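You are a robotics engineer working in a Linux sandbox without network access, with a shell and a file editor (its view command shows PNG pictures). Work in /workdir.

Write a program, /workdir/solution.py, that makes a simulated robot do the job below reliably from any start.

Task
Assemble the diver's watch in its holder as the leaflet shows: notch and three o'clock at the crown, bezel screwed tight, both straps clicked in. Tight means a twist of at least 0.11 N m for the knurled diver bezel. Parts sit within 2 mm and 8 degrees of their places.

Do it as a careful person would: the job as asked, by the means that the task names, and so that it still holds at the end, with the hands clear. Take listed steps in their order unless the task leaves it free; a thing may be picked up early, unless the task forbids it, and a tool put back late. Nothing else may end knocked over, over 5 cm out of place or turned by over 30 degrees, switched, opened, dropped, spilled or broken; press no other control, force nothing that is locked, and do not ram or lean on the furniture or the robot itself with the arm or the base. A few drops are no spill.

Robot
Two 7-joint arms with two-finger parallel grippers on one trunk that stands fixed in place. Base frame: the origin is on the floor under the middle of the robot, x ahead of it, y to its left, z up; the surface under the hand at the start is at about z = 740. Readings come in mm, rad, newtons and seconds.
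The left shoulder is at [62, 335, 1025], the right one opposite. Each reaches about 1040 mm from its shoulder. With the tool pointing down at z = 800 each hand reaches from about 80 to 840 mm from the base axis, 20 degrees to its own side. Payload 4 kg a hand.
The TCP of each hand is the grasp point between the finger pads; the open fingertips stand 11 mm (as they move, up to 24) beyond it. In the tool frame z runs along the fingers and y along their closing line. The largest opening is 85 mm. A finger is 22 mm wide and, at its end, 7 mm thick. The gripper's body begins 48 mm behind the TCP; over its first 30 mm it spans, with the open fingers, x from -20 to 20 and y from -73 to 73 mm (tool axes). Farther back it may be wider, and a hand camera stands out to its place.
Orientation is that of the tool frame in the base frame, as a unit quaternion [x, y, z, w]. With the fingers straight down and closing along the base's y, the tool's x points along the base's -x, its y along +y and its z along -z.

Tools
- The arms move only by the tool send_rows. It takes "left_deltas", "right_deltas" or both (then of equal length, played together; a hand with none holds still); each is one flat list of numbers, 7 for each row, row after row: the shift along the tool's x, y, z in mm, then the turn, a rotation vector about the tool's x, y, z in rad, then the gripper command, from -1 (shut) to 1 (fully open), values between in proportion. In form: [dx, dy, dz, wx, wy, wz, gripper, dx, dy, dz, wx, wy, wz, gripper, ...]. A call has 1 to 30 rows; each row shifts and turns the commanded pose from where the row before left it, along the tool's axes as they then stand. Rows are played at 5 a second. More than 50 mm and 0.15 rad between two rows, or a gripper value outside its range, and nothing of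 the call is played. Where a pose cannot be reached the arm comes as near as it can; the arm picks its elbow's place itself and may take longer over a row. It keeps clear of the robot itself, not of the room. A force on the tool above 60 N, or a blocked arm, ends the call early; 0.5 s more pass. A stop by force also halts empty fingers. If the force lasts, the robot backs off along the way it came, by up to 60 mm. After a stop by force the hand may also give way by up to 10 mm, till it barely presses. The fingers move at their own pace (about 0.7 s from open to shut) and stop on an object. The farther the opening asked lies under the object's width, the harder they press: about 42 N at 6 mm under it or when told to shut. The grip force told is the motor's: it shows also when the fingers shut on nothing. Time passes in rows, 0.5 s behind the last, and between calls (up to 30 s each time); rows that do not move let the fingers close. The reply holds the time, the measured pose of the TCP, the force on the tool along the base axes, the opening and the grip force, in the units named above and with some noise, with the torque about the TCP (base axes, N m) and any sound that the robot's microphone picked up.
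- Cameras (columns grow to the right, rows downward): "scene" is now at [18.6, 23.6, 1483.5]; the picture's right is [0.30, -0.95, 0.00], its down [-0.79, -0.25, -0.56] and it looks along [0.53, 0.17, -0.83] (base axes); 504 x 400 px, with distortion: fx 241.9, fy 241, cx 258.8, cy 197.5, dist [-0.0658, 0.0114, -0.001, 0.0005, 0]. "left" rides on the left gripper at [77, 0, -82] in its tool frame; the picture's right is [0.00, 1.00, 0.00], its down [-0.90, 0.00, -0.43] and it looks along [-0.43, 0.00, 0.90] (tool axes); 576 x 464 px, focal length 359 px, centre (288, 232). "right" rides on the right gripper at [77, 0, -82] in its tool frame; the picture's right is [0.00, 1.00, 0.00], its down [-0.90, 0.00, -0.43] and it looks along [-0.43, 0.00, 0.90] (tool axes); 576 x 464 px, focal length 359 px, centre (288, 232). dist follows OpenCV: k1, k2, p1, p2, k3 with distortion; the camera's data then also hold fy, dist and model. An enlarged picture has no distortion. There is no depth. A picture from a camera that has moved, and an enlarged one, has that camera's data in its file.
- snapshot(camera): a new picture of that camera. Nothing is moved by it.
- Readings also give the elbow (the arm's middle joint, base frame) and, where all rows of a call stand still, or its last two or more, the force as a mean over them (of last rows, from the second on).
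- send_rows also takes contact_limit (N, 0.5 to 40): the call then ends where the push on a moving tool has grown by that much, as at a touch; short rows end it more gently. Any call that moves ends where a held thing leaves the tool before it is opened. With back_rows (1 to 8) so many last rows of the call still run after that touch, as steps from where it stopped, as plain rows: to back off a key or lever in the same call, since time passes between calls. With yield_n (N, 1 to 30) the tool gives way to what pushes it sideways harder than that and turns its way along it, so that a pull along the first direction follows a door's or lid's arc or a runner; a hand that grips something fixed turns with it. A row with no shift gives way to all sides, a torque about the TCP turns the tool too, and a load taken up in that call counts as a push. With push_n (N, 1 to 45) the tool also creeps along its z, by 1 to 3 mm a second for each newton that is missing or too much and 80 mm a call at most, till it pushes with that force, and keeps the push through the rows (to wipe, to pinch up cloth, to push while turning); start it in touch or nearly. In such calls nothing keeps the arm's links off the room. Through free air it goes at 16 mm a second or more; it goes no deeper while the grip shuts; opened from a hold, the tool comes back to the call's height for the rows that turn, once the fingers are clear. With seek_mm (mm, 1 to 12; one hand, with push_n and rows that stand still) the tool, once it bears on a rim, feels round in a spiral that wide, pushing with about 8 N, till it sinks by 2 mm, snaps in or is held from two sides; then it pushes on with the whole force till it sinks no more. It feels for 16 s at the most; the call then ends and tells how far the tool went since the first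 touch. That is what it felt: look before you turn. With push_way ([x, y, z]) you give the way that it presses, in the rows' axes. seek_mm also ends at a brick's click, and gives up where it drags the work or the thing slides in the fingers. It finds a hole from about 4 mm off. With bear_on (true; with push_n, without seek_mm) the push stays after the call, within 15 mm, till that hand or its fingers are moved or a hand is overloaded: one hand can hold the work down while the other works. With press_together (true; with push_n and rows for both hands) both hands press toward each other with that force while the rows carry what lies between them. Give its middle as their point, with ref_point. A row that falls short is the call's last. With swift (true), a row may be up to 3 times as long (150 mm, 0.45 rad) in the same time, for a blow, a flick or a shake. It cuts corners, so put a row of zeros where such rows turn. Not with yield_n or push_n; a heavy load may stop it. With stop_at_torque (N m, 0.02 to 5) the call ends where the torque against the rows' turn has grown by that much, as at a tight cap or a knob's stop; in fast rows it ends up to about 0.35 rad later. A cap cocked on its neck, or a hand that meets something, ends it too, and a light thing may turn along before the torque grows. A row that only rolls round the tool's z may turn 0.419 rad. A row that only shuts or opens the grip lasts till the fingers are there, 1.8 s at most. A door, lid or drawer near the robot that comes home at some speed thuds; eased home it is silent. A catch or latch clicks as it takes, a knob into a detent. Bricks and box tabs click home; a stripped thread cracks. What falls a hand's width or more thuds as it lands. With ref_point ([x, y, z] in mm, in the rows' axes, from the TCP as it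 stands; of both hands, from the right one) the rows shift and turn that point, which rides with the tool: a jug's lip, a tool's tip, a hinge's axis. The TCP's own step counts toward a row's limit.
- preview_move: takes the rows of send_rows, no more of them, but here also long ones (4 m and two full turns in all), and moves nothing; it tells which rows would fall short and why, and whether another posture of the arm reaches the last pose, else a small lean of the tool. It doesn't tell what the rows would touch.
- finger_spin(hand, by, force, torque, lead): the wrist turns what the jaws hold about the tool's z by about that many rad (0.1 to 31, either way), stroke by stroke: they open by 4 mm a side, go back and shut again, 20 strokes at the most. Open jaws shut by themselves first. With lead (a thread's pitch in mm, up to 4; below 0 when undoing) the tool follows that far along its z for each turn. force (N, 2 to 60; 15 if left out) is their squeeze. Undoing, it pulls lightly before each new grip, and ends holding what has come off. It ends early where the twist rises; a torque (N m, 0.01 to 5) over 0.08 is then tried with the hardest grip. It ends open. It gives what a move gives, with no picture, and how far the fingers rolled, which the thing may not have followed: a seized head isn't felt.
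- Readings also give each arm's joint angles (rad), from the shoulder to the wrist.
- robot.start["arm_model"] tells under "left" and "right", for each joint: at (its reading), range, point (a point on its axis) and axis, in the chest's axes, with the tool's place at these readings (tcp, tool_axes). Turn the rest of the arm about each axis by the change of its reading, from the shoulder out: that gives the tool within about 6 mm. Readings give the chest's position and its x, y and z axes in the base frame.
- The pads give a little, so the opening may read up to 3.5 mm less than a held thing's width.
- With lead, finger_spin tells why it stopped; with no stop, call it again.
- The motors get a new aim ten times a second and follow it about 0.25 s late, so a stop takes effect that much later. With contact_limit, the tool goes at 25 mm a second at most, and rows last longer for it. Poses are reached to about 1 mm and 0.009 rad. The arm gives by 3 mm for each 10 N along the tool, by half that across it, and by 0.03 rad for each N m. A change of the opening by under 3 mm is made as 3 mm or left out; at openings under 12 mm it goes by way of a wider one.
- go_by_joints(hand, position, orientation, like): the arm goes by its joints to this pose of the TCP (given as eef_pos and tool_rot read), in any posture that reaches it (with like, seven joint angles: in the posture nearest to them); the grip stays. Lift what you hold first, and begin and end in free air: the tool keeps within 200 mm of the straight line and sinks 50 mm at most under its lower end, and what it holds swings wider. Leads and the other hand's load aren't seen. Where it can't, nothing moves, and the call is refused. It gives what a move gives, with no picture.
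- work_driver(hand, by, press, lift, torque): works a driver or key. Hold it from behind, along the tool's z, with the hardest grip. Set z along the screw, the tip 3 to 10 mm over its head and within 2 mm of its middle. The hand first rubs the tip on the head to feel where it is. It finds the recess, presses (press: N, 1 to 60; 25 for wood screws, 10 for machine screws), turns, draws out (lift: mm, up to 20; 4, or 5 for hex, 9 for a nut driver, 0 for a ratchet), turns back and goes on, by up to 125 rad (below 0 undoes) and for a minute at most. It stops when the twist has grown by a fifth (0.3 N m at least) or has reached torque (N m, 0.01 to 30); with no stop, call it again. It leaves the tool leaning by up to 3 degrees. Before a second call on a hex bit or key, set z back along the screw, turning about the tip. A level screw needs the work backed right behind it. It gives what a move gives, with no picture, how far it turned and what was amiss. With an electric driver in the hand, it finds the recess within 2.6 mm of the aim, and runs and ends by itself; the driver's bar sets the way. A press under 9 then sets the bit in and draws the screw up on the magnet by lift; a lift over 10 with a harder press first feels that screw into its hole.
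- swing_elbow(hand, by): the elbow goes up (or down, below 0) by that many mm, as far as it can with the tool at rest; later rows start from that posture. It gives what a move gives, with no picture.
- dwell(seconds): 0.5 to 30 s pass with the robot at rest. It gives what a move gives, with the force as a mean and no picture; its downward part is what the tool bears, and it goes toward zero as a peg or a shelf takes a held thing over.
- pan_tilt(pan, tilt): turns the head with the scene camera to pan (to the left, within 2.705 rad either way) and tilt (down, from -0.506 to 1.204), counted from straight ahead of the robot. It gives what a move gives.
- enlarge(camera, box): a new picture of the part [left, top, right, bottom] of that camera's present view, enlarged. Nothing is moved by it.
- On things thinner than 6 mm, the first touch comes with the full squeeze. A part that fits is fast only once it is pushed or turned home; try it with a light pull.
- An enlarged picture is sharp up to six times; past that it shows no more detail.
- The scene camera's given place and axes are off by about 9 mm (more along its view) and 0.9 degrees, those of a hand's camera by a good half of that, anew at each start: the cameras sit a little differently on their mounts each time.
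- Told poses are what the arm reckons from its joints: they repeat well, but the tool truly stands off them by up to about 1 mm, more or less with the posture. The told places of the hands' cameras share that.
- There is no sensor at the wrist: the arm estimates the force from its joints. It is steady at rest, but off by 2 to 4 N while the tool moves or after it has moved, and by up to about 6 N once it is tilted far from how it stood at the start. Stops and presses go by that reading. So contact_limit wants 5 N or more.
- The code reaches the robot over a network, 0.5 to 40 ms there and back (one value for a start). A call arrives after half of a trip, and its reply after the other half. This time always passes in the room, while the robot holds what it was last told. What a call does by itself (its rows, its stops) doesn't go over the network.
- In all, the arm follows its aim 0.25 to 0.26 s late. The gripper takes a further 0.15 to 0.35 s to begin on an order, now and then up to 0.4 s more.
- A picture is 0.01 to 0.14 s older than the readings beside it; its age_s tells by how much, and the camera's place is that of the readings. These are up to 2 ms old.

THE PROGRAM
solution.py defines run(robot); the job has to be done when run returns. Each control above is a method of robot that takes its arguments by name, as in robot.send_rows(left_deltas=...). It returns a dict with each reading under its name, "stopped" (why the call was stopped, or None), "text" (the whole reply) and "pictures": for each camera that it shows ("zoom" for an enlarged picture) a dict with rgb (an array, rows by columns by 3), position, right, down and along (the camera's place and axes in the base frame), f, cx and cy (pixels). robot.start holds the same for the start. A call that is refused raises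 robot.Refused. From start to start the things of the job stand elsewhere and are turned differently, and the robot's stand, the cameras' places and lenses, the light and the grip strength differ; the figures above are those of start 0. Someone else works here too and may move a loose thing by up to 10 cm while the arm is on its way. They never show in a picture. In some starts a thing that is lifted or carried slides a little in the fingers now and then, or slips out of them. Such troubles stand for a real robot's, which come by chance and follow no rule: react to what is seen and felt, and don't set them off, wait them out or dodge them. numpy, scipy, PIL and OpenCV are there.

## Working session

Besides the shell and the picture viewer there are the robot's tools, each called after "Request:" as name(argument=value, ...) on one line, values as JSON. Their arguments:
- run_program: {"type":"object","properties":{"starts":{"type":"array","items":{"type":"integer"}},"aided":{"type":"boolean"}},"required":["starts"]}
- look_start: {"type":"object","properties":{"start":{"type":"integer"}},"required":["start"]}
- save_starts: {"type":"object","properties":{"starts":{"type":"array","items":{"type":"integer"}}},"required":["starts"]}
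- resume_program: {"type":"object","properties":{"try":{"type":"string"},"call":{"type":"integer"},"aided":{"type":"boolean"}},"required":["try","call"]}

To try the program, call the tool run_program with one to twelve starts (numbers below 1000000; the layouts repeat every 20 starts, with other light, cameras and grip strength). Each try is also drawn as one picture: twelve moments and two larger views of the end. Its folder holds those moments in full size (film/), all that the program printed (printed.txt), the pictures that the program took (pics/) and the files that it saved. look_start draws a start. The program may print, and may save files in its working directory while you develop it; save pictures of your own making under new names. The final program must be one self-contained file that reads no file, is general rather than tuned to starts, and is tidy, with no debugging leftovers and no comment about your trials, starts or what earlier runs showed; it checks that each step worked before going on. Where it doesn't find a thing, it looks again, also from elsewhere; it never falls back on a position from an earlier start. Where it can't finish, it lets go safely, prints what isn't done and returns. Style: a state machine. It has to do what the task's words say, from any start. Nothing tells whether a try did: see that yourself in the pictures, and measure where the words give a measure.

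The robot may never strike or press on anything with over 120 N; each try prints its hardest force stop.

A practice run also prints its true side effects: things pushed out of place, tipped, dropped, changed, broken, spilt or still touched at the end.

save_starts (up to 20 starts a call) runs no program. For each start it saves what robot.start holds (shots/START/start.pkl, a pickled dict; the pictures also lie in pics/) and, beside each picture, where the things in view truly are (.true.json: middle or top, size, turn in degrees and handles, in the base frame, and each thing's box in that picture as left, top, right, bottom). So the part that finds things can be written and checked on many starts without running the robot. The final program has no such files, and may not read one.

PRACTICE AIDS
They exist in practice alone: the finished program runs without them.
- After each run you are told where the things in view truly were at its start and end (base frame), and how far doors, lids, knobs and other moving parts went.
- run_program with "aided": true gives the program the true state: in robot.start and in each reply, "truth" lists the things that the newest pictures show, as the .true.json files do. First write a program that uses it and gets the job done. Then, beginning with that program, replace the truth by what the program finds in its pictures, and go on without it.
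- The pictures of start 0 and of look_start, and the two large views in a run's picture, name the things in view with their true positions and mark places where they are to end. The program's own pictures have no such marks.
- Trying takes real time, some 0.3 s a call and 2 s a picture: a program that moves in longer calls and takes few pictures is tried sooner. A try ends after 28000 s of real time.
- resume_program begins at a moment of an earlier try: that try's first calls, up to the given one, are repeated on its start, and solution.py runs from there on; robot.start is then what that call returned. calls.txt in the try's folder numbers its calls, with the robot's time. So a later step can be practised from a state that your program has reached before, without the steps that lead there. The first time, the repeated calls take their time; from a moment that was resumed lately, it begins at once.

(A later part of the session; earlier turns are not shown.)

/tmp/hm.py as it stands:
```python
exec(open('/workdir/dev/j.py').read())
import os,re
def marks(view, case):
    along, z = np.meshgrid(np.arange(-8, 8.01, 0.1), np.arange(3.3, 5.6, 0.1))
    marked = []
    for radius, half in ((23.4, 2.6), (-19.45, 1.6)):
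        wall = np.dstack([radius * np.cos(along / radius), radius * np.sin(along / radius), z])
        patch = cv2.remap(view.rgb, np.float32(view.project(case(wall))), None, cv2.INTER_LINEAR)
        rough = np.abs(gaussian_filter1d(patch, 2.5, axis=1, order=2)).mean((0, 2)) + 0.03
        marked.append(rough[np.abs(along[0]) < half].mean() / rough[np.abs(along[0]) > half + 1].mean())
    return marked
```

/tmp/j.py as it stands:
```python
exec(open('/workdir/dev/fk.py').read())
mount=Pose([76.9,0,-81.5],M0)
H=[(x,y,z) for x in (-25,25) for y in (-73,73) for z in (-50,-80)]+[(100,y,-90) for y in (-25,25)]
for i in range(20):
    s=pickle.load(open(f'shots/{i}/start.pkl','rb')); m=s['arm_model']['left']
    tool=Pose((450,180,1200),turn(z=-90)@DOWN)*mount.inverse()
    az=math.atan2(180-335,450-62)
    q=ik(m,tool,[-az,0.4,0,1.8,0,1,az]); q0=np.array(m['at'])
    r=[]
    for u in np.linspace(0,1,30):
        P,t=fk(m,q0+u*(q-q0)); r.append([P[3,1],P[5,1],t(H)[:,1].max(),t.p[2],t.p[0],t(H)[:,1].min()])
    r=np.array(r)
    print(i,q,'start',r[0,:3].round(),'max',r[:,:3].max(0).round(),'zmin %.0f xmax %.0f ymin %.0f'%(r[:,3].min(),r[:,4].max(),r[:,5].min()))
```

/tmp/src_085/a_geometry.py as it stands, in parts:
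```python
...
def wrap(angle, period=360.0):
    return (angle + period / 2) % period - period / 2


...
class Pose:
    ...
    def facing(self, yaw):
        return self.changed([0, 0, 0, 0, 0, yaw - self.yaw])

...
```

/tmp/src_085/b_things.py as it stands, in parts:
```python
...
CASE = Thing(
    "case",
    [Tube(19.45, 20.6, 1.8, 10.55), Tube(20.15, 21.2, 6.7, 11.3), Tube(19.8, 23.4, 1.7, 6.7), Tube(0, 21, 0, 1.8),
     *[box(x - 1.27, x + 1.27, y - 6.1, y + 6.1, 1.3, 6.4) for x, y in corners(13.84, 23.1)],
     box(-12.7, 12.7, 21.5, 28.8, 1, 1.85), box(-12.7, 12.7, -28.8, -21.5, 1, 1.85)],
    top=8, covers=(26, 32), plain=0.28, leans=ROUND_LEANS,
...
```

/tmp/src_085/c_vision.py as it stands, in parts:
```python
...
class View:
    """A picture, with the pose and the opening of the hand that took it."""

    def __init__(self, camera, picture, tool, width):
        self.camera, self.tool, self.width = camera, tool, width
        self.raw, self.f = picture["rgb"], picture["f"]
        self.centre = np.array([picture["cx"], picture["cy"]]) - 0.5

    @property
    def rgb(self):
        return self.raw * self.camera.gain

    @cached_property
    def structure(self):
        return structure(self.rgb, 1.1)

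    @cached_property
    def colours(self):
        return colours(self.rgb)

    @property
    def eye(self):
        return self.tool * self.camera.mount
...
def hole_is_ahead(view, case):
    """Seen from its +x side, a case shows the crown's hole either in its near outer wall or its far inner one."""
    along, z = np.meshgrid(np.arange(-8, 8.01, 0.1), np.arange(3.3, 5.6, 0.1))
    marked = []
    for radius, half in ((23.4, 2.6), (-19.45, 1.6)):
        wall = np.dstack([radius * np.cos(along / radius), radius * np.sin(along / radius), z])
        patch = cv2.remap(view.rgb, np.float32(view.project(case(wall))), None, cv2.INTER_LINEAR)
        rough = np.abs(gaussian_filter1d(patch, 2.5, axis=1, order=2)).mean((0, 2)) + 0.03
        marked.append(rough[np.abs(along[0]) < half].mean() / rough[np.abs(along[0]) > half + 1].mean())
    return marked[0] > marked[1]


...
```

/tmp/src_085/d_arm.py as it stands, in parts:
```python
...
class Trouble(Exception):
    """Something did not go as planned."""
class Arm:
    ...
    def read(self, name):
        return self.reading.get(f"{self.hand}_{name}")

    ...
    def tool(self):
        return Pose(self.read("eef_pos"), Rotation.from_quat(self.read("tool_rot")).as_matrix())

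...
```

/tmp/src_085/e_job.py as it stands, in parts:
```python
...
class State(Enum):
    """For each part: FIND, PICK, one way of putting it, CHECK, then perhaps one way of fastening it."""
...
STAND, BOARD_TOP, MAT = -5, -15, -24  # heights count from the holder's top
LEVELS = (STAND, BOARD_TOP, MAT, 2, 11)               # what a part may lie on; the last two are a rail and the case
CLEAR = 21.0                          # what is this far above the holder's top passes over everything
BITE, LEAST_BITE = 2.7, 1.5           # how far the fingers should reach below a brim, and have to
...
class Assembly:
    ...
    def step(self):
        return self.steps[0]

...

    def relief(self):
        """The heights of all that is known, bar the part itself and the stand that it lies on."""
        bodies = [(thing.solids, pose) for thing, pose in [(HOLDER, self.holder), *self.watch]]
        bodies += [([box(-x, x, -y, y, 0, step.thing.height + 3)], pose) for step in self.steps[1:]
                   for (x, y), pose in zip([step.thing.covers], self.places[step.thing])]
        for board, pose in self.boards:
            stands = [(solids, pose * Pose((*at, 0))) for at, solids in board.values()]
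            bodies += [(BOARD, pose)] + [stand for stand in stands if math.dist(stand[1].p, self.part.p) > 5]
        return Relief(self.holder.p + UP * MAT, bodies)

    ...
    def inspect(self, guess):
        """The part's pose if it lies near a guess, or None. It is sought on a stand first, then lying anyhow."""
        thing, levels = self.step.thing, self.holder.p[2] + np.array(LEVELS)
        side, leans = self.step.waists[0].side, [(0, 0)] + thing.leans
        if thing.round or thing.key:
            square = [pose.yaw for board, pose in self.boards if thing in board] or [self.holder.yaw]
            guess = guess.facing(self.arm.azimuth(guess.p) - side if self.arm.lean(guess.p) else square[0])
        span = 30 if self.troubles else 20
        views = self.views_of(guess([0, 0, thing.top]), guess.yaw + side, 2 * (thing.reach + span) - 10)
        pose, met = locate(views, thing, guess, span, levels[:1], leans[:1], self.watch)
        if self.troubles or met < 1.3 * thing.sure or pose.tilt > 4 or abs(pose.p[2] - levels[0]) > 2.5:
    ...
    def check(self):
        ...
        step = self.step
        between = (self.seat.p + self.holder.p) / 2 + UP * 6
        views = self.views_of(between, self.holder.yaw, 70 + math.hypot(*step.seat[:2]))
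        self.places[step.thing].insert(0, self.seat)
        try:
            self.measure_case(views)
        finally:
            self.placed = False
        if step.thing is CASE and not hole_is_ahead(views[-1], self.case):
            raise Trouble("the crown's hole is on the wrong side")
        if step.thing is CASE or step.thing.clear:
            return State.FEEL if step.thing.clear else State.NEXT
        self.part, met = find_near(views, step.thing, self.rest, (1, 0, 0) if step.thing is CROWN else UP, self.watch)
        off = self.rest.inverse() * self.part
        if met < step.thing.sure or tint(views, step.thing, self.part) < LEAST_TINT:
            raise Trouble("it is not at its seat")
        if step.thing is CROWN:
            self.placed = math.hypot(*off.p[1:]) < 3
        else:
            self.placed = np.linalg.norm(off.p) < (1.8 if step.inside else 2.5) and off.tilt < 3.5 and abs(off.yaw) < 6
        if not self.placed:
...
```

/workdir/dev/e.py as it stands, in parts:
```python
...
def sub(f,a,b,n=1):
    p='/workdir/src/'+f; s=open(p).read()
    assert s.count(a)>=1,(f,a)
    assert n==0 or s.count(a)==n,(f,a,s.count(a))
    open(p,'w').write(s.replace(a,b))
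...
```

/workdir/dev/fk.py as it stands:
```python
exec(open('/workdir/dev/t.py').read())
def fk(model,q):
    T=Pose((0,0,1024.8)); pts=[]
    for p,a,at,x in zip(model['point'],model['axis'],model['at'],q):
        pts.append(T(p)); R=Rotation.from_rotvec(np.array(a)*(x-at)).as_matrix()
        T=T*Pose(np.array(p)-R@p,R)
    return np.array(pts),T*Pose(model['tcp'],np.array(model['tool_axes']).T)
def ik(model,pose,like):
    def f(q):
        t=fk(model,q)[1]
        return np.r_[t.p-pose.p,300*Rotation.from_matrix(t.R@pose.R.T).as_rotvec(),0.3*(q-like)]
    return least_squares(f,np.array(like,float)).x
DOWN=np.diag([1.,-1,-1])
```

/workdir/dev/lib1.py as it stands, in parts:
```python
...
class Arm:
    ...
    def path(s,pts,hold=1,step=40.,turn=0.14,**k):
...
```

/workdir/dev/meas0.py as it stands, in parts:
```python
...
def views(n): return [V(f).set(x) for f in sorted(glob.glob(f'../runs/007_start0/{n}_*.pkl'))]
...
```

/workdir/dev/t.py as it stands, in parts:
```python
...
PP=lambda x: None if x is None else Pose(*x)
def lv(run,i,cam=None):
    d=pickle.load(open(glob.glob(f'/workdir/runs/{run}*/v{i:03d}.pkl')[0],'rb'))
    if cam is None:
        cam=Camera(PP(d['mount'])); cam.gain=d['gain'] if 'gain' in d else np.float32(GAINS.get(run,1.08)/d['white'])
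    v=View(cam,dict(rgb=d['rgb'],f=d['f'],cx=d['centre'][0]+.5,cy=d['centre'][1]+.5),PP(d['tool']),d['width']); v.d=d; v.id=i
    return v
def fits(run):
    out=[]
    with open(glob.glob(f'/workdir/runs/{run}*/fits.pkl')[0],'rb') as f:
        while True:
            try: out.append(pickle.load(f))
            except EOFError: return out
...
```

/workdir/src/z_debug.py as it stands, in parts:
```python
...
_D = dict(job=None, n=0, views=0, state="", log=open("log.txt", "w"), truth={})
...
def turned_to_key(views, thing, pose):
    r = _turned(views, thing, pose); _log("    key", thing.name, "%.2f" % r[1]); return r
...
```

```bash
cd /workdir; for r in 086_start262 086_start263; do echo == $r; grep -E "^[A-Z]|grip of|land|TROUBLE|T steel|  !" runs/$r/log.txt | sed -n '/^CHECK/,$p' | cut -c1-190 | head -48; done; sed -n 30,60p dev/t.py | cut -c1-200
```

```text
== 086_start262
CHECK case  call 87 t 136 cpu 28 w 50.7/0.2 
  TROUBLE Trouble("the crown's hole is on the wrong side")
RECOVER case  call 94 t 142 cpu 29 w 85.1/0.1 
FIND case  call 98 t 152 cpu 29 w 85.1/0.0 holder [518.96 154.84 762.91] yaw -90.4 tilt 0.0
PICK case  call 105 t 189 cpu 88 w 85.1/0.1 
    grip of part [518.82 155.16 764.91] yaw 89.2 tilt 0.0 side 89 tips [0.  0.  7.6] w 42.2 pitch 0  grounded False
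    land 7 [-0.19 -0.39  0.11] yaw -0.32 F [-0.2 -1.   0.1]
      ! 120 send_rows ['stopped in row 1 (left hand): the held thing left the tool; the commanded pose is now the measured one']
      T steel diver case [520.0, 155.0, 770.0] 89.0 0 [764.0, 775.0]
  TROUBLE Trouble('the fingers did not get hold of it')
RECOVER case  call 121 t 212 cpu 88 w 40.0/0.1 
FIND case  call 127 t 225 cpu 88 w 85.1/0.1 holder [518.96 154.84 762.91] yaw -90.4 tilt 0.0
PICK case  call 134 t 262 cpu 144 w 85.1/0.2 
    grip of part [519.99 154.64 764.91] yaw 88.9 tilt 0.0 side 59 tips [0.  0.  7.6] w 42.2 pitch 0  grounded False
    land 2 [ 0.19 -0.14 -0.09] yaw 0.22 F [ 1.8 -2.4 -1.6]
      ! 144 send_rows ['stopped in row 1 (left hand): the held thing left the tool; the commanded pose is now the measured one']
      T steel diver case [521.0, 155.0, 770.0] 90.0 0 [764.0, 775.0]
  TROUBLE Trouble('the fingers did not get hold of it')
RECOVER case  call 145 t 278 cpu 144 w 40.0/0.1 
FIND case  call 151 t 289 cpu 144 w 84.7/0.0 holder [518.96 154.84 762.91] yaw -90.4 tilt 0.0
PICK case  call 158 t 327 cpu 197 w 84.7/0.0 
    grip of part [520.54 154.91 764.91] yaw 89.1 tilt 0.0 side -151 tips [0.  0.  7.6] w 42.2 pitch 0  grounded False
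    land 5 [-0.13 -0.04 -0.29] yaw 0.35 F [ 3.  -0.7 -2. ]
      T steel diver case [521.0, 155.0, 770.0] 90.0 0 [764.0, 776.0]
SET_DOWN case  call 170 t 342 cpu 197 w 42.5/18.0 
      T steel diver case [520.0, 154.0, 788.0] 90.0 0 [782.0, 794.0]
      T steel diver case [521.0, 154.0, 788.0] 90.0 0 [782.0, 793.0]
      T steel diver case [520.0, 154.0, 787.0] 135.0 1 [781.0, 793.0]
      T steel diver case [520.0, 154.0, 787.0] 180.0 0 [781.0, 793.0]
      T steel diver case [520.0, 155.0, 788.0] -135.0 1 [782.0, 794.0]
      T steel diver case [520.0, 155.0, 787.0] -90.0 1 [781.0, 793.0]
      T steel diver case [518.0, 155.0, 776.0] -90.0 1 [770.0, 782.0]
      T steel diver case [519.0, 155.0, 770.0] -90.0 0 [764.0, 776.0]
    land 1 [ 0.01  0.14 -0.04] yaw 0.21 F [ 2.1 -2.6  2.6]
      T steel diver case [519.0, 155.0, 770.0] -90.0 0 [764.0, 775.0]
CHECK case  call 180 t 356 cpu 197 w 50.7/0.0 
NEXT case  call 187 t 364 cpu 198 w 85.1/0.0 
== 086_start263
CHECK case  call 84 t 129 cpu 27 w 50.7/0.1 
  TROUBLE Trouble("the crown's hole is on the wrong side")
RECOVER case  call 91 t 134 cpu 28 w 85.1/0.0 
FIND case  call 95 t 144 cpu 28 w 85.1/0.1 holder [520.39 155.05 764.31] yaw -90.0 tilt 0.0
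PICK case  call 102 t 181 cpu 89 w 85.1/0.0 
    grip of part [521.14 154.88 766.31] yaw 89.8 tilt 0.0 side 90 tips [0.  0.  7.6] w 42.2 pitch 0  grounded False
    land 1 [ 0.05 -0.17 -0.39] yaw 0.01 F [1.1 0.2 0.9]
      ! 111 send_rows ['stopped in row 3 (left hand): the held thing left the tool; the commanded pose is now the measured one']
      T steel diver case [521.0, 155.0, 770.0] 90.0 0 [764.0, 775.0]
  TROUBLE Trouble('the fingers did not get hold of it')
RECOVER case  call 112 t 197 cpu 89 w 40.0/0.5 
FIND case  call 118 t 210 cpu 89 w 84.8/0.1 holder [520.39 155.05 764.31] yaw -90.0 tilt 0.0
PICK case  call 125 t 246 cpu 144 w 84.8/0.2 
    grip of part [521.98 155.18 766.31] yaw 89.5 tilt 0.0 side 59 tips [0.  0.  7.6] w 42.2 pitch 0  grounded False
    land 3 [ 0.08  0.02 -0.19] yaw -0.26 F [ 1.6 -0.7  0.5]
      ! 136 send_rows ['stopped in row 2 (left hand): the held thing left the tool; the commanded pose is now the measured one']
  TROUBLE Trouble('the fingers did not get hold of it')
RECOVER case  call 137 t 263 cpu 144 w 40.0/0.2 
FIND case  call 143 t 274 cpu 144 w 85.1/0.0 holder [520.39 155.05 764.31] yaw -90.0 tilt 0.0
PICK case  call 150 t 311 cpu 196 w 85.1/0.0 
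    grip of part [521.87 154.58 766.31] yaw 90.2 tilt 0.0 side -150 tips [0.  0.  7.6] w 42.2 pitch 0  grounded False
    land 5 [ 0.19  0.21 -0.19] yaw 0.07 F [ 1.3  0.5 -0.5]
      T steel diver case [521.0, 155.0, 770.0] 90.0 0 [764.0, 776.0]
  TROUBLE Trouble('the fingers did not get hold of it')
RECOVER case  call 162 t 327 cpu 197 w 40.0/0.1 
      T steel diver case [521.0, 155.0, 770.0] 90.0 0 [764.0, 775.0]
FIND case  call 168 t 342 cpu 197 w 84.8/0.0 holder [520.39 155.05 764.31] yaw -90.0 tilt 0.0
PICK case  call 175 t 379 cpu 247 w 84.8/0.1 
    grip of part [521.9  155.03 766.31] yaw 89.4 tilt 0.0 side 119 tips [0.  0.  7.6] w 42.2 pitch 0  grounded False
    land 2 [ 0.06 -0.01  0.01] yaw -0.26 F [0.6 0.9 0.1]
      ! 186 send_rows ['stopped in row 3 (left hand): the held thing left the tool; the commanded pose is now the measured one']
      T steel diver case [521.0, 155.0, 770.0] 89.0 0 [764.0, 775.0]
  TROUBLE Trouble('the fingers did not get hold of it')
GIVE_UP case  call 187 t 397 cpu 247 w 40.0/0.1 
LEAVE case  call 188 t 398 cpu 247 w 40.0/0.0 
    uv=v.project(pose(np.dstack([X,Y,X*0+z]))).astype(np.float32)
    im=cv2.remap(v.raw[...,::-1].copy(),uv,None,cv2.INTER_CUBIC)
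    for x in np.arange(np.ceil(x0/step)*step,x1,step):
        u=int((x-x0)/px); cv2.line(im,(u,0),(u,10 if x%5 else 22),(0,0,255),1)
        if x%5==0: cv2.putText(im,'%g'%x,(u+2,32),0,0.45,(0,0,255),1,cv2.LINE_AA)
    for y in np.arange(np.ceil(y0/step)*step,y1,step):
        u=int((y1-y)/px); cv2.line(im,(0,u),(10 if y%5 else 22,u),(0,0,255),1)
        if y%5==0: cv2.putText(im,'%g'%y,(24,u+4),0,0.45,(0,0,255),1,cv2.LINE_AA)
    cv2.putText(im,text,(60,im.shape[0]-8),0,0.5,(0,255,255),1,cv2.LINE_AA)
    return im
GAINS={'041_start9':190/111,'041_start16':190/158,'041_start17':190/212,'041_start11':190/155,'041_start18':190/156}
PP=lambda x: None if x is None else Pose(*x)
def lv(run,i,cam=None):
    d=pickle.load(open(glob.glob(f'/workdir/runs/{run}*/v{i:03d}.pkl')[0],'rb'))
    if cam is None:
        cam=Camera(PP(d['mount'])); cam.gain=d['gain'] if 'gain' in d else np.float32(GAINS.get(run,1.08)/d['white'])
    v=View(cam,dict(rgb=d['rgb'],f=d['f'],cx=d['centre'][0]+.5,cy=d['centre'][1]+.5),PP(d['tool']),d['width']); v.d=d; v.id=i
    return v
def fits(run):
    out=[]
    with open(glob.glob(f'/workdir/runs/{run}*/fits.pkl')[0],'rb') as f:
        while True:
            try: out.append(pickle.load(f))
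            except EOFError: return out
BY={t.name:t for t in (HOLDER,*NAMES.values())}
def escore(groups,thing,sig=0.15):
    tot=n=0
    for g in groups:
        vs,pose=g[:2]
        for v in vs:
            P,T=v.edges(thing,pose,0.7,g[2] if len(g)>2 else ())
```

```bash
cd /workdir; cat >> /tmp/hm.py <<'E'
rows=[]
for d in sorted(glob.glob('runs/0[5-8]*')):
    run=os.path.basename(d)
    if not os.path.exists(d+'/fits.pkl') or not os.path.exists(d+'/v001.pkl'): continue
    try: F=[f for f in fits(run+'*'[:0]) if f[0]=='case']
    except Exception as e: continue
    if not glob.glob(f'/workdir/runs/{run}*/fits.pkl')[0].startswith('/workdir/'+d+'/'): continue
    groups={}
    for f in F:
        if f[8] in('FIND','CHECK') and len(f[1])==2: groups.setdefault((f[8],max(f[1])),[]).append(f)
    for (st,i),fs in groups.items():
        if i>80: continue
        try: v=lv(run,i+(st=='FIND'))
        except Exception: continue
        if v.d['step']!=0 or v.d['state']!=st: continue
        f=max(fs,key=lambda f:f[3])
        if f[3]<CASE.sure: continue
        p=PP(f[2]); p=p.facing(wrap(p.yaw+50,180)-50) if st=='FIND' else p
        if st=='FIND' and abs(wrap(v.tool.yaw-p.yaw))>8: continue
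        try: m=marks(v,p)
        except Exception: continue
        t=v.d['truth'].get('steel diver case')
        rows.append((run,st,i,m[0],m[1],None if t is None else abs(wrap(t[1]-p.yaw))<90, p.p[2]-v.d['holder'][0][2], p.tilt))
pickle.dump(rows,open('/tmp/hm.pkl','wb'))
for st in('FIND','CHECK'):
    R=[r for r in rows if r[1]==st]; A=np.array([r[3:5] for r in R]); ahead=A[:,0]>A[:,1]
    print(st,len(R),'ahead',ahead.sum(),'outer pct',np.percentile(A[ahead,0],[0,2,10,50]),'inner pct',np.percentile(A[ahead,1],[50,90,98,100]))
    for r in R:
        if r[3]<r[4]+0.5 or r[5] is False: print('  ',r[0],r[2],'%.2f %.2f'%r[3:5],r[5],'z %.1f tilt %.0f'%r[6:8])
E
python3 /tmp/hm.py 2>&1 | tail -50
```

```text
FIND 163 ahead 156 outer pct [1.34 1.73 4.65 8.06] inner pct [1.   1.1  1.23 1.45]
   060_start113 15 1.48 1.03 None z -4.7 tilt 0
   060_start118 15 1.36 1.03 None z -4.0 tilt 0
   062_start128 24 1.34 0.95 True z -18.5 tilt 12
   086_start262 21 0.98 11.90 False z 0.0 tilt 0
   086_start262 24 1.00 6.34 False z 0.4 tilt 0
   086_start262 27 0.96 6.80 False z 0.5 tilt 0
   086_start263 21 1.01 2.90 False z 0.6 tilt 1
   086_start263 24 1.03 4.22 False z 0.5 tilt 1
   086_start263 27 1.00 3.82 False z 0.4 tilt 0
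   086_start263 30 0.97 4.48 False z 0.5 tilt 0
CHECK 131 ahead 127 outer pct [4.6  5.52 6.77 9.89] inner pct [0.97 1.08 1.18 1.25]
   062_start128 31 1.03 1.15 True z 0.3 tilt 1
   068_start154 45 1.11 7.93 False z 0.6 tilt 0
   086_start262 19 1.05 16.50 False z 0.1 tilt 0
   086_start263 19 0.98 11.02 False z 0.4 tilt 0
```

```bash
cd /workdir; python3 - <<'E'
exec(open('dev/e.py').read())
sub('c_vision.py',"    return marked[0] > marked[1]\n","    return marked[1] < max(marked[0], 2)      # the outer wall may be hidden\n")
sub('e_job.py',"LEVELS = (STAND, BOARD_TOP, MAT, 2, 11)               # what a part may lie on; the last two are a rail and the case\n","")
sub('e_job.py','''    def relief(self):
''','''    @property
    def levels(self):
        """The heights of what a part may lie on. The last two are a rail and the case, or the holder and its pins."""
        return self.holder.p[2] + np.array([STAND, BOARD_TOP, MAT, *((2, 11) if self.watch else (0, 6))])

    def relief(self):
''')
sub('e_job.py',"thing, levels = self.step.thing, self.holder.p[2] + np.array(LEVELS)","thing, levels = self.step.thing, self.levels")
E
grep -n LEVELS src/*.py; dev/build.sh '_reverse()'
```

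```text
2190 solution.py
```

Request:
run_program(starts=[262,263,267,269], aided=true)

```text
start 262: the program ran to its end; ended at 295 s after 160 calls; force stops 0; side effects: none; picture: runs/087_start262/film.png
truly, at the start (base frame, mm): steel diver case middle [537.0, 247.0, 765.0], turned -93.0 degrees; notched casing ring middle [503.0, 322.0, 761.0], turned -93.0 degrees; blue dial movement middle [444.0, 251.0, 763.0], turned -93.0 degrees; stemmed diver crown middle [571.0, 78.0, 763.0], turned -74.0 degrees; orange dial ring middle [393.0, 327.0, 760.0], turned -93.0 degrees; thick diver crystal middle [354.0, 255.0, 761.0], turned -93.0 degrees; knurled diver bezel middle [592.0, 4.0, 763.0], turned -74.0 degrees; short diver strap middle [440.0, 35.0, 762.0], turned -74.0 degrees; long diver strap middle [457.0, -35.0, 761.0], turned -74.0 degrees; case parts board middle [451.0, 287.0, 750.0], turned -93.0 degrees; strap parts board middle [491.0, 12.0, 752.0], turned -74.0 degrees; clock battery middle [407.0, -227.0, 761.0], turned -90.0 degrees; rubber shaft washer middle [407.0, -305.0, 760.0], turned -90.0 degrees; washer board middle [407.0, -315.0, 750.0], turned -90.0 degrees; brass shaft washer middle [407.0, -360.0, 760.0], turned -90.0 degrees
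truly, at the end (base frame, mm): steel diver case middle [520.0, 155.0, 770.0], turned -89.0 degrees; notched casing ring middle [503.0, 322.0, 761.0], turned -93.0 degrees; blue dial movement middle [444.0, 251.0, 763.0], turned -93.0 degrees; stemmed diver crown middle [571.0, 78.0, 763.0], turned -74.0 degrees; orange dial ring middle [393.0, 327.0, 760.0], turned -93.0 degrees; thick diver crystal middle [354.0, 255.0, 761.0], turned -93.0 degrees; knurled diver bezel middle [592.0, 4.0, 763.0], turned -74.0 degrees; short diver strap middle [440.0, 35.0, 762.0], turned -74.0 degrees; long diver strap middle [457.0, -35.0, 761.0], turned -74.0 degrees; strap parts board middle [491.0, 12.0, 752.0], turned -74.0 degrees; case parts board middle [451.0, 287.0, 750.0], turned -93.0 degrees; knurled shaft nut middle [407.0, -415.0, 762.0], turned -90.0 degrees; brass shaft washer middle [407.0, -360.0, 760.0], turned -90.0 degrees; rubber shaft washer middle [407.0, -305.0, 760.0], turned -90.0 degrees; leaflet middle [836.0, 73.0, 873.0], turned -101.0 degrees; washer board middle [407.0, -315.0, 750.0], turned -90.0 degrees
CHECK, case: the crown's hole is on the wrong side
SET_DOWN, case: stopped in row 6 (left hand): the held thing left the tool; the commanded pose is now the measured one
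CHECK, case: the case is not seated in the holder

start 263: the program ran to its end; ended at 206 s after 124 calls; force stops 0; side effects: none; picture: runs/087_start263/film.png
truly, at the start (base frame, mm): steel diver case middle [619.0, 285.0, 765.0], turned -96.0 degrees; notched casing ring middle [588.0, 362.0, 761.0], turned -96.0 degrees; blue dial movement middle [526.0, 294.0, 763.0], turned -96.0 degrees; stemmed diver crown middle [608.0, 32.0, 763.0], turned -101.0 degrees; orange dial ring middle [479.0, 373.0, 760.0], turned -96.0 degrees; thick diver crystal middle [437.0, 303.0, 761.0], turned -96.0 degrees; knurled diver bezel middle [592.0, -44.0, 763.0], turned -101.0 degrees; short diver strap middle [472.0, 54.0, 762.0], turned -101.0 degrees; long diver strap middle [455.0, -16.0, 761.0], turned -101.0 degrees; strap parts board middle [506.0, 10.0, 752.0], turned -101.0 degrees; clock battery middle [407.0, -227.0, 761.0], turned -90.0 degrees; rubber shaft washer middle [407.0, -305.0, 760.0], turned -90.0 degrees; case parts board middle [535.0, 330.0, 750.0], turned -96.0 degrees; washer board middle [407.0, -315.0, 750.0], turned -90.0 degrees; brass shaft washer middle [407.0, -360.0, 760.0], turned -90.0 degrees; blue dial pan middle [570.0, -330.0, 760.0], turned -90.0 degrees
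truly, at the end (base frame, mm): steel diver case middle [520.0, 155.0, 770.0], turned -89.0 degrees; notched casing ring middle [588.0, 362.0, 761.0], turned -96.0 degrees; blue dial movement middle [526.0, 294.0, 763.0], turned -96.0 degrees; stemmed diver crown middle [608.0, 32.0, 763.0], turned -101.0 degrees; orange dial ring middle [479.0, 373.0, 760.0], turned -96.0 degrees; thick diver crystal middle [437.0, 303.0, 761.0], turned -96.0 degrees; knurled diver bezel middle [592.0, -44.0, 763.0], turned -101.0 degrees; short diver strap middle [472.0, 54.0, 762.0], turned -101.0 degrees; long diver strap middle [455.0, -16.0, 761.0], turned -101.0 degrees; strap parts board middle [506.0, 10.0, 752.0], turned -101.0 degrees; case parts board middle [535.0, 330.0, 750.0], turned -96.0 degrees; knurled shaft nut middle [407.0, -415.0, 762.0], turned -90.0 degrees; brass shaft washer middle [407.0, -360.0, 760.0], turned -90.0 degrees; rubber shaft washer middle [407.0, -305.0, 760.0], turned -90.0 degrees; leaflet middle [819.0, 226.0, 873.0], turned -84.0 degrees; washer board middle [407.0, -315.0, 750.0], turned -90.0 degrees
CHECK, case: the crown's hole is on the wrong side

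start 267: the program ran to its end; ended at 213 s after 129 calls; force stops 0; side effects: none; picture: runs/087_start267/film.png
truly, at the start (base frame, mm): steel diver case middle [613.0, 391.0, 765.0], turned -81.0 degrees; notched casing ring middle [564.0, 458.0, 761.0], turned -81.0 degrees; blue dial movement middle [521.0, 376.0, 763.0], turned -81.0 degrees; stemmed diver crown middle [622.0, 189.0, 763.0], turned -72.0 degrees; orange dial ring middle [455.0, 441.0, 760.0], turned -81.0 degrees; thick diver crystal middle [432.0, 362.0, 761.0], turned -81.0 degrees; knurled diver bezel middle [646.0, 116.0, 763.0], turned -72.0 degrees; short diver strap middle [493.0, 141.0, 762.0], turned -72.0 degrees; long diver strap middle [513.0, 72.0, 761.0], turned -72.0 degrees; strap parts board middle [544.0, 120.0, 752.0], turned -72.0 degrees; clock battery middle [407.0, -127.0, 761.0], turned -90.0 degrees; case parts board middle [520.0, 412.0, 750.0], turned -81.0 degrees; rubber shaft washer middle [407.0, -205.0, 760.0], turned -90.0 degrees; washer board middle [407.0, -215.0, 750.0], turned -90.0 degrees; blue dial pan middle [570.0, -230.0, 760.0], turned -90.0 degrees; leaflet middle [825.0, 178.0, 873.0], turned -87.0 degrees
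truly, at the end (base frame, mm): steel diver case middle [520.0, 254.0, 770.0], turned 1.0 degrees; notched casing ring middle [564.0, 458.0, 761.0], turned -81.0 degrees; blue dial movement middle [521.0, 376.0, 763.0], turned -81.0 degrees; stemmed diver crown middle [622.0, 189.0, 763.0], turned -72.0 degrees; orange dial ring middle [455.0, 441.0, 760.0], turned -81.0 degrees; thick diver crystal middle [432.0, 362.0, 761.0], turned -81.0 degrees; knurled diver bezel middle [646.0, 116.0, 763.0], turned -72.0 degrees; short diver strap middle [493.0, 141.0, 762.0], turned -72.0 degrees; long diver strap middle [513.0, 72.0, 761.0], turned -72.0 degrees; strap parts board middle [544.0, 120.0, 752.0], turned -72.0 degrees; case parts board middle [520.0, 412.0, 750.0], turned -81.0 degrees; leaflet middle [825.0, 178.0, 873.0], turned -87.0 degrees; knurled shaft nut middle [407.0, -315.0, 762.0], turned -90.0 degrees; brass shaft washer middle [407.0, -260.0, 760.0], turned -90.0 degrees; wooden clock case middle [579.0, -415.0, 751.0], turned -90.0 degrees; rubber shaft washer middle [407.0, -205.0, 760.0], turned -90.0 degrees
CHECK, case: the crown's hole is on the wrong side
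SET_DOWN, case: stopped in row 7 (left hand): the held thing left the tool; the commanded pose is now the measured one

start 269: the program ran to its end; ended at 374 s after 201 calls; force stops 0; side effects: none; picture: runs/087_start269/film.png
truly, at the start (base frame, mm): steel diver case middle [500.0, 236.0, 765.0], turned -120.0 degrees; notched casing ring middle [504.0, 319.0, 761.0], turned -120.0 degrees; blue dial movement middle [420.0, 283.0, 763.0], turned -120.0 degrees; stemmed diver crown middle [543.0, 83.0, 763.0], turned -81.0 degrees; orange dial ring middle [409.0, 374.0, 760.0], turned -120.0 degrees; thick diver crystal middle [342.0, 328.0, 761.0], turned -120.0 degrees; knurled diver bezel middle [555.0, 7.0, 763.0], turned -81.0 degrees; short diver strap middle [408.0, 56.0, 762.0], turned -81.0 degrees; long diver strap middle [416.0, -15.0, 761.0], turned -81.0 degrees; case parts board middle [442.0, 312.0, 750.0], turned -120.0 degrees; strap parts board middle [455.0, 27.0, 752.0], turned -81.0 degrees; leaflet middle [730.0, 239.0, 873.0], turned -85.0 degrees; clock battery middle [307.0, -227.0, 761.0], turned -90.0 degrees; rubber shaft washer middle [307.0, -305.0, 760.0], turned -90.0 degrees; washer board middle [307.0, -315.0, 750.0], turned -90.0 degrees; blue dial pan middle [470.0, -330.0, 760.0], turned -90.0 degrees
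truly, at the end (base frame, mm): steel diver case middle [420.0, 155.0, 770.0], turned -90.0 degrees; notched casing ring middle [504.0, 319.0, 761.0], turned -120.0 degrees; blue dial movement middle [420.0, 283.0, 763.0], turned -120.0 degrees; orange dial ring middle [409.0, 374.0, 760.0], turned -120.0 degrees; thick diver crystal middle [342.0, 328.0, 761.0], turned -120.0 degrees; knurled diver bezel middle [555.0, 7.0, 763.0], turned -81.0 degrees; short diver strap middle [408.0, 56.0, 762.0], turned -81.0 degrees; long diver strap middle [416.0, -15.0, 761.0], turned -81.0 degrees; strap parts board middle [455.0, 27.0, 752.0], turned -81.0 degrees; case parts board middle [442.0, 312.0, 750.0], turned -120.0 degrees; knurled shaft nut middle [307.0, -415.0, 762.0], turned -90.0 degrees; brass shaft washer middle [307.0, -360.0, 760.0], turned -90.0 degrees; rubber shaft washer middle [307.0, -305.0, 760.0], turned -90.0 degrees; leaflet middle [730.0, 239.0, 873.0], turned -85.0 degrees; blue dial pan middle [470.0, -330.0, 760.0], turned -90.0 degrees; washer board middle [307.0, -315.0, 750.0], turned -90.0 degrees
CHECK, case: the crown's hole is on the wrong side
SET_DOWN, case: stopped in row 3 (left hand): the held thing left the tool; the commanded pose is now the measured one
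CHECK, case: the case is not seated in the holder
SET_DOWN, case: stopped in row 7 (left hand): the held thing left the tool; the commanded pose is now the measured one
CHECK, case: the case is not seated in the holder
```

```bash
cd /workdir; for r in 087_start267 087_start269 087_start262; do echo == $r; grep -E "^[A-Z]|grip of|land|TROUBLE|T steel|  !|fit case" runs/$r/log.txt | sed -n '/^PICK.*call [0-9][0-9][0-9]/,$p' | grep -v "fit case.*met 0\.[012]" | cut -c1-150 | head -34; done; grep -n -A32 "^def fit_level\|^def turned_to_key" src/c_vision.py | head -90
```

```text
== 087_start267
PICK case  call 102 t 175 cpu 75 w 85.1/0.1 
    grip of part [520.12 255.01 764.01] yaw 88.8 tilt 0.0 side 89 tips [0.  0.  7.6] w 42.2 pitch 0  grounded False
    land 4 [-0.15  0.28  0.01] yaw 0.07 F [-0.9  0.2 -1.2]
      T steel diver case [520.0, 255.0, 770.0] 90.0 0 [764.0, 776.0]
SET_DOWN case  call 114 t 193 cpu 75 w 42.0/20.1 
      T steel diver case [520.0, 255.0, 790.0] 90.0 0 [784.0, 796.0]
      T steel diver case [521.0, 255.0, 790.0] 45.0 0 [784.0, 796.0]
      ! 117 send_rows ['stopped in row 7 (left hand): the held thing left the tool; the commanded pose is now the measured one']
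      T steel diver case [520.0, 254.0, 770.0] 1.0 0 [764.0, 776.0]
  TROUBLE Trouble('stopped in row 7 (left hand): the held thing left the tool; the commanded pose is now the measured one')
RECOVER case  call 117 t 198 cpu 76 w 37.5/0.1 
      T steel diver case [520.0, 254.0, 770.0] 1.0 0 [764.0, 775.0]
CHECK case  call 123 t 207 cpu 76 w 85.1/0.1 
    fit case [23, 24] [ 0.6  -0.08  0.  ] yaw 3.9 tilt 0.0 met 0.37 moved [0.94 0.31 0.  ] [-0.    0.    4.05]
    fit case [23, 24] [0.88 0.12 0.56] yaw 3.7 tilt 0.7 met 0.46 moved [0.29 0.17 0.56] [ 0.21 -0.64 -0.16]
NEXT case  call 129 t 213 cpu 76 w 85.1/0.1 
== 087_start269
PICK case  call 143 t 266 cpu 122 w 85.2/0.0 
    grip of part [419.7  155.44 769.91] yaw -8.7 tilt 0.0 side 81 tips [0. 0. 3.] w 46.3 pitch 0  grounded False
    land 2 [-0.22 -0.22 -0.17] yaw 0.14 F [1.3 1.3 1.4]
SET_DOWN case  call 150 t 277 cpu 122 w 46.5/18.4 
      T steel diver case [420.0, 155.0, 789.0] -8.0 0 [783.0, 795.0]
      ! 152 send_rows ['stopped in row 7 (left hand): the held thing left the tool; the commanded pose is now the measured one']
      T steel diver case [418.0, 155.0, 775.0] -58.0 13 [763.0, 788.0]
  TROUBLE Trouble('stopped in row 7 (left hand): the held thing left the tool; the commanded pose is now the measured one')
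RECOVER case  call 152 t 280 cpu 122 w 41.2/0.1 
      T steel diver case [419.0, 155.0, 775.0] -57.0 1 [769.0, 781.0]
      T steel diver case [419.0, 155.0, 775.0] -57.0 0 [769.0, 781.0]
      T steel diver case [419.0, 154.0, 775.0] -57.0 0 [769.0, 781.0]
CHECK case  call 158 t 290 cpu 122 w 85.2/0.1 
    fit case [28, 29] [ 0.36 -1.32  5.32] yaw -0.8 tilt 0.4 met 0.44 moved [1.07 0.66 5.32] [-0.37  0.16  0.51]
  TROUBLE Trouble('the case is not seated in the holder')
RECOVER case  call 165 t 298 cpu 123 w 85.2/0.0 
FIND case  call 169 t 308 cpu 123 w 85.2/0.1 holder [419.72 155.34 763.91] yaw -89.9 tilt 0.0
    fit case [30, 31] [ 0.57 -1.48  5.71] yaw -29.8 tilt 0.2 met 0.55 moved [-0.04  0.14  0.57] [-0.11  0.13 -0.  ]
    fit case [30, 31] [ 0.59 -1.45  5.75] yaw -29.8 tilt 0.2 met 0.55 moved [-0.01  0.23  1.62] [11.85  0.1  -0.  ]
    fit case [30, 31] [ 0.58 -1.49  5.72] yaw -29.8 tilt 0.2 met 0.55 moved [0.21 0.07 0.62] [ 5.87 10.5  -0.  ]
    fit case [30, 31] [ 0.56 -1.48  5.74] yaw -29.8 tilt 0.1 met 0.55 moved [ 0.36 -0.09 -0.5 ] [-6.08 10.49 -0.  ]
    fit case [30, 31] [ 0.57 -1.42  5.74] yaw -148.2 tilt 0.5 met 0.48 moved [ 0.   -0.04 -0.01] [-0.44  0.2  -0.39]
    fit case [30, 31] [ 0.37 -1.29  2.79] yaw -29.8 tilt 1.1 met 0.48 moved [-0.18 -0.43  0.23] [-0.36  1.09 -0.  ]
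    fit case [30, 31] [ 0.57 -1.87  3.45] yaw -29.6 tilt 3.1 met 0.48 moved [0.35 0.75 2.13] [ 9.23 -1.43 -0.  ]
    fit case [30, 31] [ 0.35 -1.28  2.81] yaw -29.8 tilt 1.3 met 0.48 moved [ 0.27 -0.21 -1.28] [-0.4   1.19 -0.  ]
    fit case [30, 31] [ 0.3  -1.27  2.83] yaw -29.6 tilt 1.5 met 0.47 moved [ 1.01 -0.79 -1.27] [-6.46 -8.94  0.  ]
    fit case [30, 31] [ 0.46 -1.23  2.88] yaw -145.9 tilt 0.3 met 0.36 moved [-0.12  0.01  0.08] [0.78 0.61 2.83]
    fit case [30, 31] [ 0.59 -1.43  5.87] yaw 32.0 tilt 0.0 met 0.47 moved [ 0.01 -0.02 -0.  ] [0.   0.   0.15]
PICK case  call 177 t 344 cpu 169 w 85.2/0.0 
    grip of part [418.29 154.75 769.91] yaw -57.9 tilt 0.0 side 32 tips [0. 0. 3.] w 46.3 pitch 0  grounded False
    land 4 [0.04 0.33 0.23] yaw -0.01 F [-0.6  0.7  0.3]
      T steel diver case [418.0, 155.0, 775.0] -57.0 1 [769.0, 781.0]
SET_DOWN case  call 187 t 358 cpu 169 w 46.5/18.4 
      T steel diver case [419.0, 155.0, 790.0] -57.0 1 [784.0, 796.0]
== 087_start262
PICK case  call 137 t 267 cpu 122 w 84.7/0.0 
    grip of part [520.59 156.48 768.91] yaw -73.8 tilt 0.0 side 16 tips [0. 0. 3.] w 46.3 pitch 0  grounded False
    land 4 [ 0.01  0.36 -0.27] yaw -0.15 F [ 1.1  0.4 -1.4]
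      T steel diver case [521.0, 157.0, 775.0] -73.0 0 [769.0, 781.0]
SET_DOWN case  call 147 t 282 cpu 122 w 46.2/19.4 
      T steel diver case [521.0, 157.0, 789.0] -73.0 0 [783.0, 795.0]
      T steel diver case [520.0, 154.0, 790.0] -89.0 0 [784.0, 796.0]
    fit case [28] [ 0.44  0.26 20.75] yaw 0.3 tilt 0.4 met 0.54 moved [ 0.15 -0.14  0.05] [ 0.13 -0.27 -0.13]
    fit case [28] [ 0.44  0.15 20.61] yaw 0.3 tilt 0.6 met 0.54 moved [ 0.05 -0.14  0.19] [ 0.21 -0.45 -0.1 ]
      T steel diver case [519.0, 154.0, 777.0] -89.0 0 [771.0, 783.0]
      T steel diver case [520.0, 155.0, 770.0] -89.0 0 [764.0, 776.0]
    land 1 [ 0.1  -0.01  0.25] yaw 0.36 F [ 0.6 -1.2 -1.2]
      T steel diver case [520.0, 155.0, 770.0] -89.0 0 [764.0, 775.0]
CHECK case  call 153 t 288 cpu 122 w 54.0/0.3 
    fit case [29, 30] [ 0.34 -0.18  0.  ] yaw 0.4 tilt 0.0 met 0.52 moved [-0.01 -0.3   0.  ] [0.   0.   0.42]
    fit case [29, 30] [ 0.52 -0.25  0.36] yaw 0.3 tilt 0.2 met 0.56 moved [ 0.19 -0.07  0.36] [ 0.17 -0.1  -0.08]
NEXT case  call 160 t 295 cpu 123 w 85.1/0.0 
244:def fit_level(views, thing, pose, others):
245-    """Fit a thing that lies flat at a known height."""
246-    pose, met = fit(views, thing, pose.level(), thing.doubt(1, 1e-3, 1e-3, 2.5), others)
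247-    return pose.level(), met
248-
249-
250-def find_near(views, thing, seat, way, others):
251-    """Fit a thing at its seat, unless it fits clearly better on its way there."""
252-    pose, met = fit(views, thing, seat, thing.doubt(0.6, 0.4, 1, 3), others)
253-    off, off_met = max((fit(views, thing, seat * Pose(np.multiply(way, by)), thing.doubt(1.5, 2, 6, 4), others)
254-                        for by in (1, 5, 9)), key=lambda result: result[1])
255-    return (off, off_met) if off_met > 1.25 * met else (pose, met)
256-
257-
258-def search(view, thing, top, span, attitudes, lookalikes=()):
259-    """For each attitude, where the middle of a thing's top matches best within span mm of a point, and the score."""
260-    plan = Plan([view], top, span + thing.reach + 8, 0.3)
261-    for scores in plan.match(thing, attitudes, max(0.45, thing.reach / 70), view):
262-        cells = plan.cells(scores)
263-        scores[np.linalg.norm(cells - top, axis=2) > span] = 0
264-        for point in lookalikes:
265-            scores[np.linalg.norm(cells - on_level(plan.eye, point, top[2]), axis=2) < min(thing.like.covers)] = 0
266-        yield cells.reshape(-1, 3)[scores.argmax()], scores.max()
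267-
268-
269-def on_level(eye, points, z):
270-    """Where the lines of sight to points meet a height."""
271-    return eye + (points - eye) * (z - eye[2]) / (points[..., 2:] - eye[2])
272-
273-
274-def balance(view, holder):
275-    """Set the camera's gain so that the holder's pale rails show as a light grey."""
276-    view.camera.gain = np.float32(190 / np.median(view.at(view.raw, holder(faces(RAILS, 2))), axis=0))
--
317:def turned_to_key(views, thing, pose):
318-    """A round thing's pose, turned so that its key lies on the one in the views, and the share of it that does."""
319-    yaws, scores = np.arange(-180, 180, 1.0), 0
320-    turns = Rotation.from_euler("z", yaws[:, None], degrees=True).as_matrix()
321-    for mark in thing.key + thing.blank:
322-        weight = 1 if mark in thing.key else -0.5
323-        points, tangents = (np.einsum("yij,nj->yni", turns, vectors).reshape(-1, 3) for vectors in mark.edges(UP, 0.6))
324-        for view in views:
325-            sure, offsets, _ = edge_profiles(view, pose, pose(points), tangents @ pose.R.T)
326-            scores += weight * (sure * np.exp(-0.5 * (offsets / 0.25) ** 2)).max(1).reshape(len(yaws), -1).sum(1)
327-    count = len(views) * len(outline(thing.key, pose, views[0].eye.p, 0.6)[0])
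328-    return pose.changed([0, 0, 0, 0, 0, yaws[np.argmax(scores)]]), scores.max() / count
329-
330-
331-def hole_is_ahead(view, case):
332-    """Seen from its +x side, a case shows the crown's hole either in its near outer wall or its far inner one."""
333-    along, z = np.meshgrid(np.arange(-8, 8.01, 0.1), np.arange(3.3, 5.6, 0.1))
334-    marked = []
335-    for radius, half in ((23.4, 2.6), (-19.45, 1.6)):
336-        wall = np.dstack([radius * np.cos(along / radius), radius * np.sin(along / radius), z])
337-        patch = cv2.remap(view.rgb, np.float32(view.project(case(wall))), None, cv2.INTER_LINEAR)
338-        rough = np.abs(gaussian_filter1d(patch, 2.5, axis=1, order=2)).mean((0, 2)) + 0.03
339-        marked.append(rough[np.abs(along[0]) < half].mean() / rough[np.abs(along[0]) > half + 1].mean())
340-    return marked[1] < max(marked[0], 2)      # the outer wall may be hidden
341-
342-
343-def changes(before, after, middle, expected):
344-    """A map of where wide views from one outlook differ, bar at each expected (thing, pose), and where they do most."""
345-    for old, new in zip(before, after):       # each picture has its own exposure
346-        new.raw = new.raw * np.float32(np.median((old.raw + 1.0) / (new.raw + 1.0), axis=(0, 1)))
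347-    old, new = (Plan(views, middle, SURVEY_SPAN, 0.8) for views in (before, after))
348-    was, now, near = np.log(old.image + 15), np.log(new.image + 15), np.ones((3, 3))
349-    changed = ramp(np.maximum(now - cv2.dilate(was, near), cv2.erode(was, near) - now).max(2), 0.06, 0.2)
```

```bash
cd /workdir; cat > /tmp/lug.py <<'E'
exec(open('/workdir/dev/j.py').read())
import os
out=[]
for d in sorted(glob.glob('runs/06[3-9]*')+glob.glob('runs/0[78]*')):
    run=os.path.basename(d)
    if not os.path.exists(d+'/fits.pkl') or not os.path.exists(d+'/v001.pkl'): continue
    if not glob.glob(f'/workdir/runs/{run}*/fits.pkl')[0].startswith('/workdir/'+d+'/'): continue
    seen=set()
    for f in fits(run):
        if f[0]!='case' or f[8]!='CHECK' or f[1][0] in seen or f[1][0]>80: continue
        seen.add(f[1][0]); vs=[lv(run,i) for i in f[1]]
        if vs[0].d['step']!=0 or f[3]<CASE.sure: continue
        p=PP(f[2]); q,s=turned_to_key(vs,CASE,p); t=vs[0].d['truth'].get('steel diver case')
        out.append((run,f[1],f[3],wrap(q.yaw-p.yaw,180),s,t and (t[1],t[0][2])))
A=np.array([(o[2],o[3],o[4]) for o in out]); ok=np.abs(A[:,1])<3
print(len(out),ok.sum(),'met',np.percentile(A[ok,0],[0,5,50]),'key',np.percentile(A[ok,2],[0,5,50]))
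for o in out:
    if abs(o[3])>=2 or o[4]<0.4: print(o[0],o[1],'met %.2f dyaw %.0f key %.2f'%o[2:5],o[5])
E
python3 /tmp/lug.py
```

```text
108 107 met [0.37 0.44 0.52] key [0.51 0.6  0.71]
087_start267 [23, 24] met 0.37 dyaw 87 key 0.61 (1.0, 770.0)
```

```bash
cd /workdir; python3 - <<'E'
exec(open('dev/e.py').read())
sub('e_job.py','''        if step.thing is CASE and not hole_is_ahead(views[-1], self.case):
            raise Trouble("the crown's hole is on the wrong side")
        if step.thing is CASE or step.thing.clear:
            return State.FEEL if step.thing.clear else State.NEXT
''','''        if step.thing is CASE:
            lugs = turned_to_key(views, CASE, self.case)[0]
            if abs(wrap(lugs.yaw - self.case.yaw, 180)) < 10 and hole_is_ahead(views[-1], self.case):
                return State.NEXT
            self.case = None
            raise Trouble("the crown's hole points the wrong way")
        if step.thing.clear:
            return State.FEEL
''')
E
cat >> src/z_debug.py <<'E'

def _misplace(yaw):
    _D["stop"] = ("FIND", 1); carry = Assembly.carry_to; n = [0]
    def wrong(j, target):
        n[0] += 1
        return carry(j, target.facing(target.yaw + yaw) if n[0] == 1 else target)
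    Assembly.carry_to = wrong
E
dev/build.sh '_misplace([90, -90, 60, -35][int(_time.time() * 1000) % 4])'
```

```text
2201 solution.py
```

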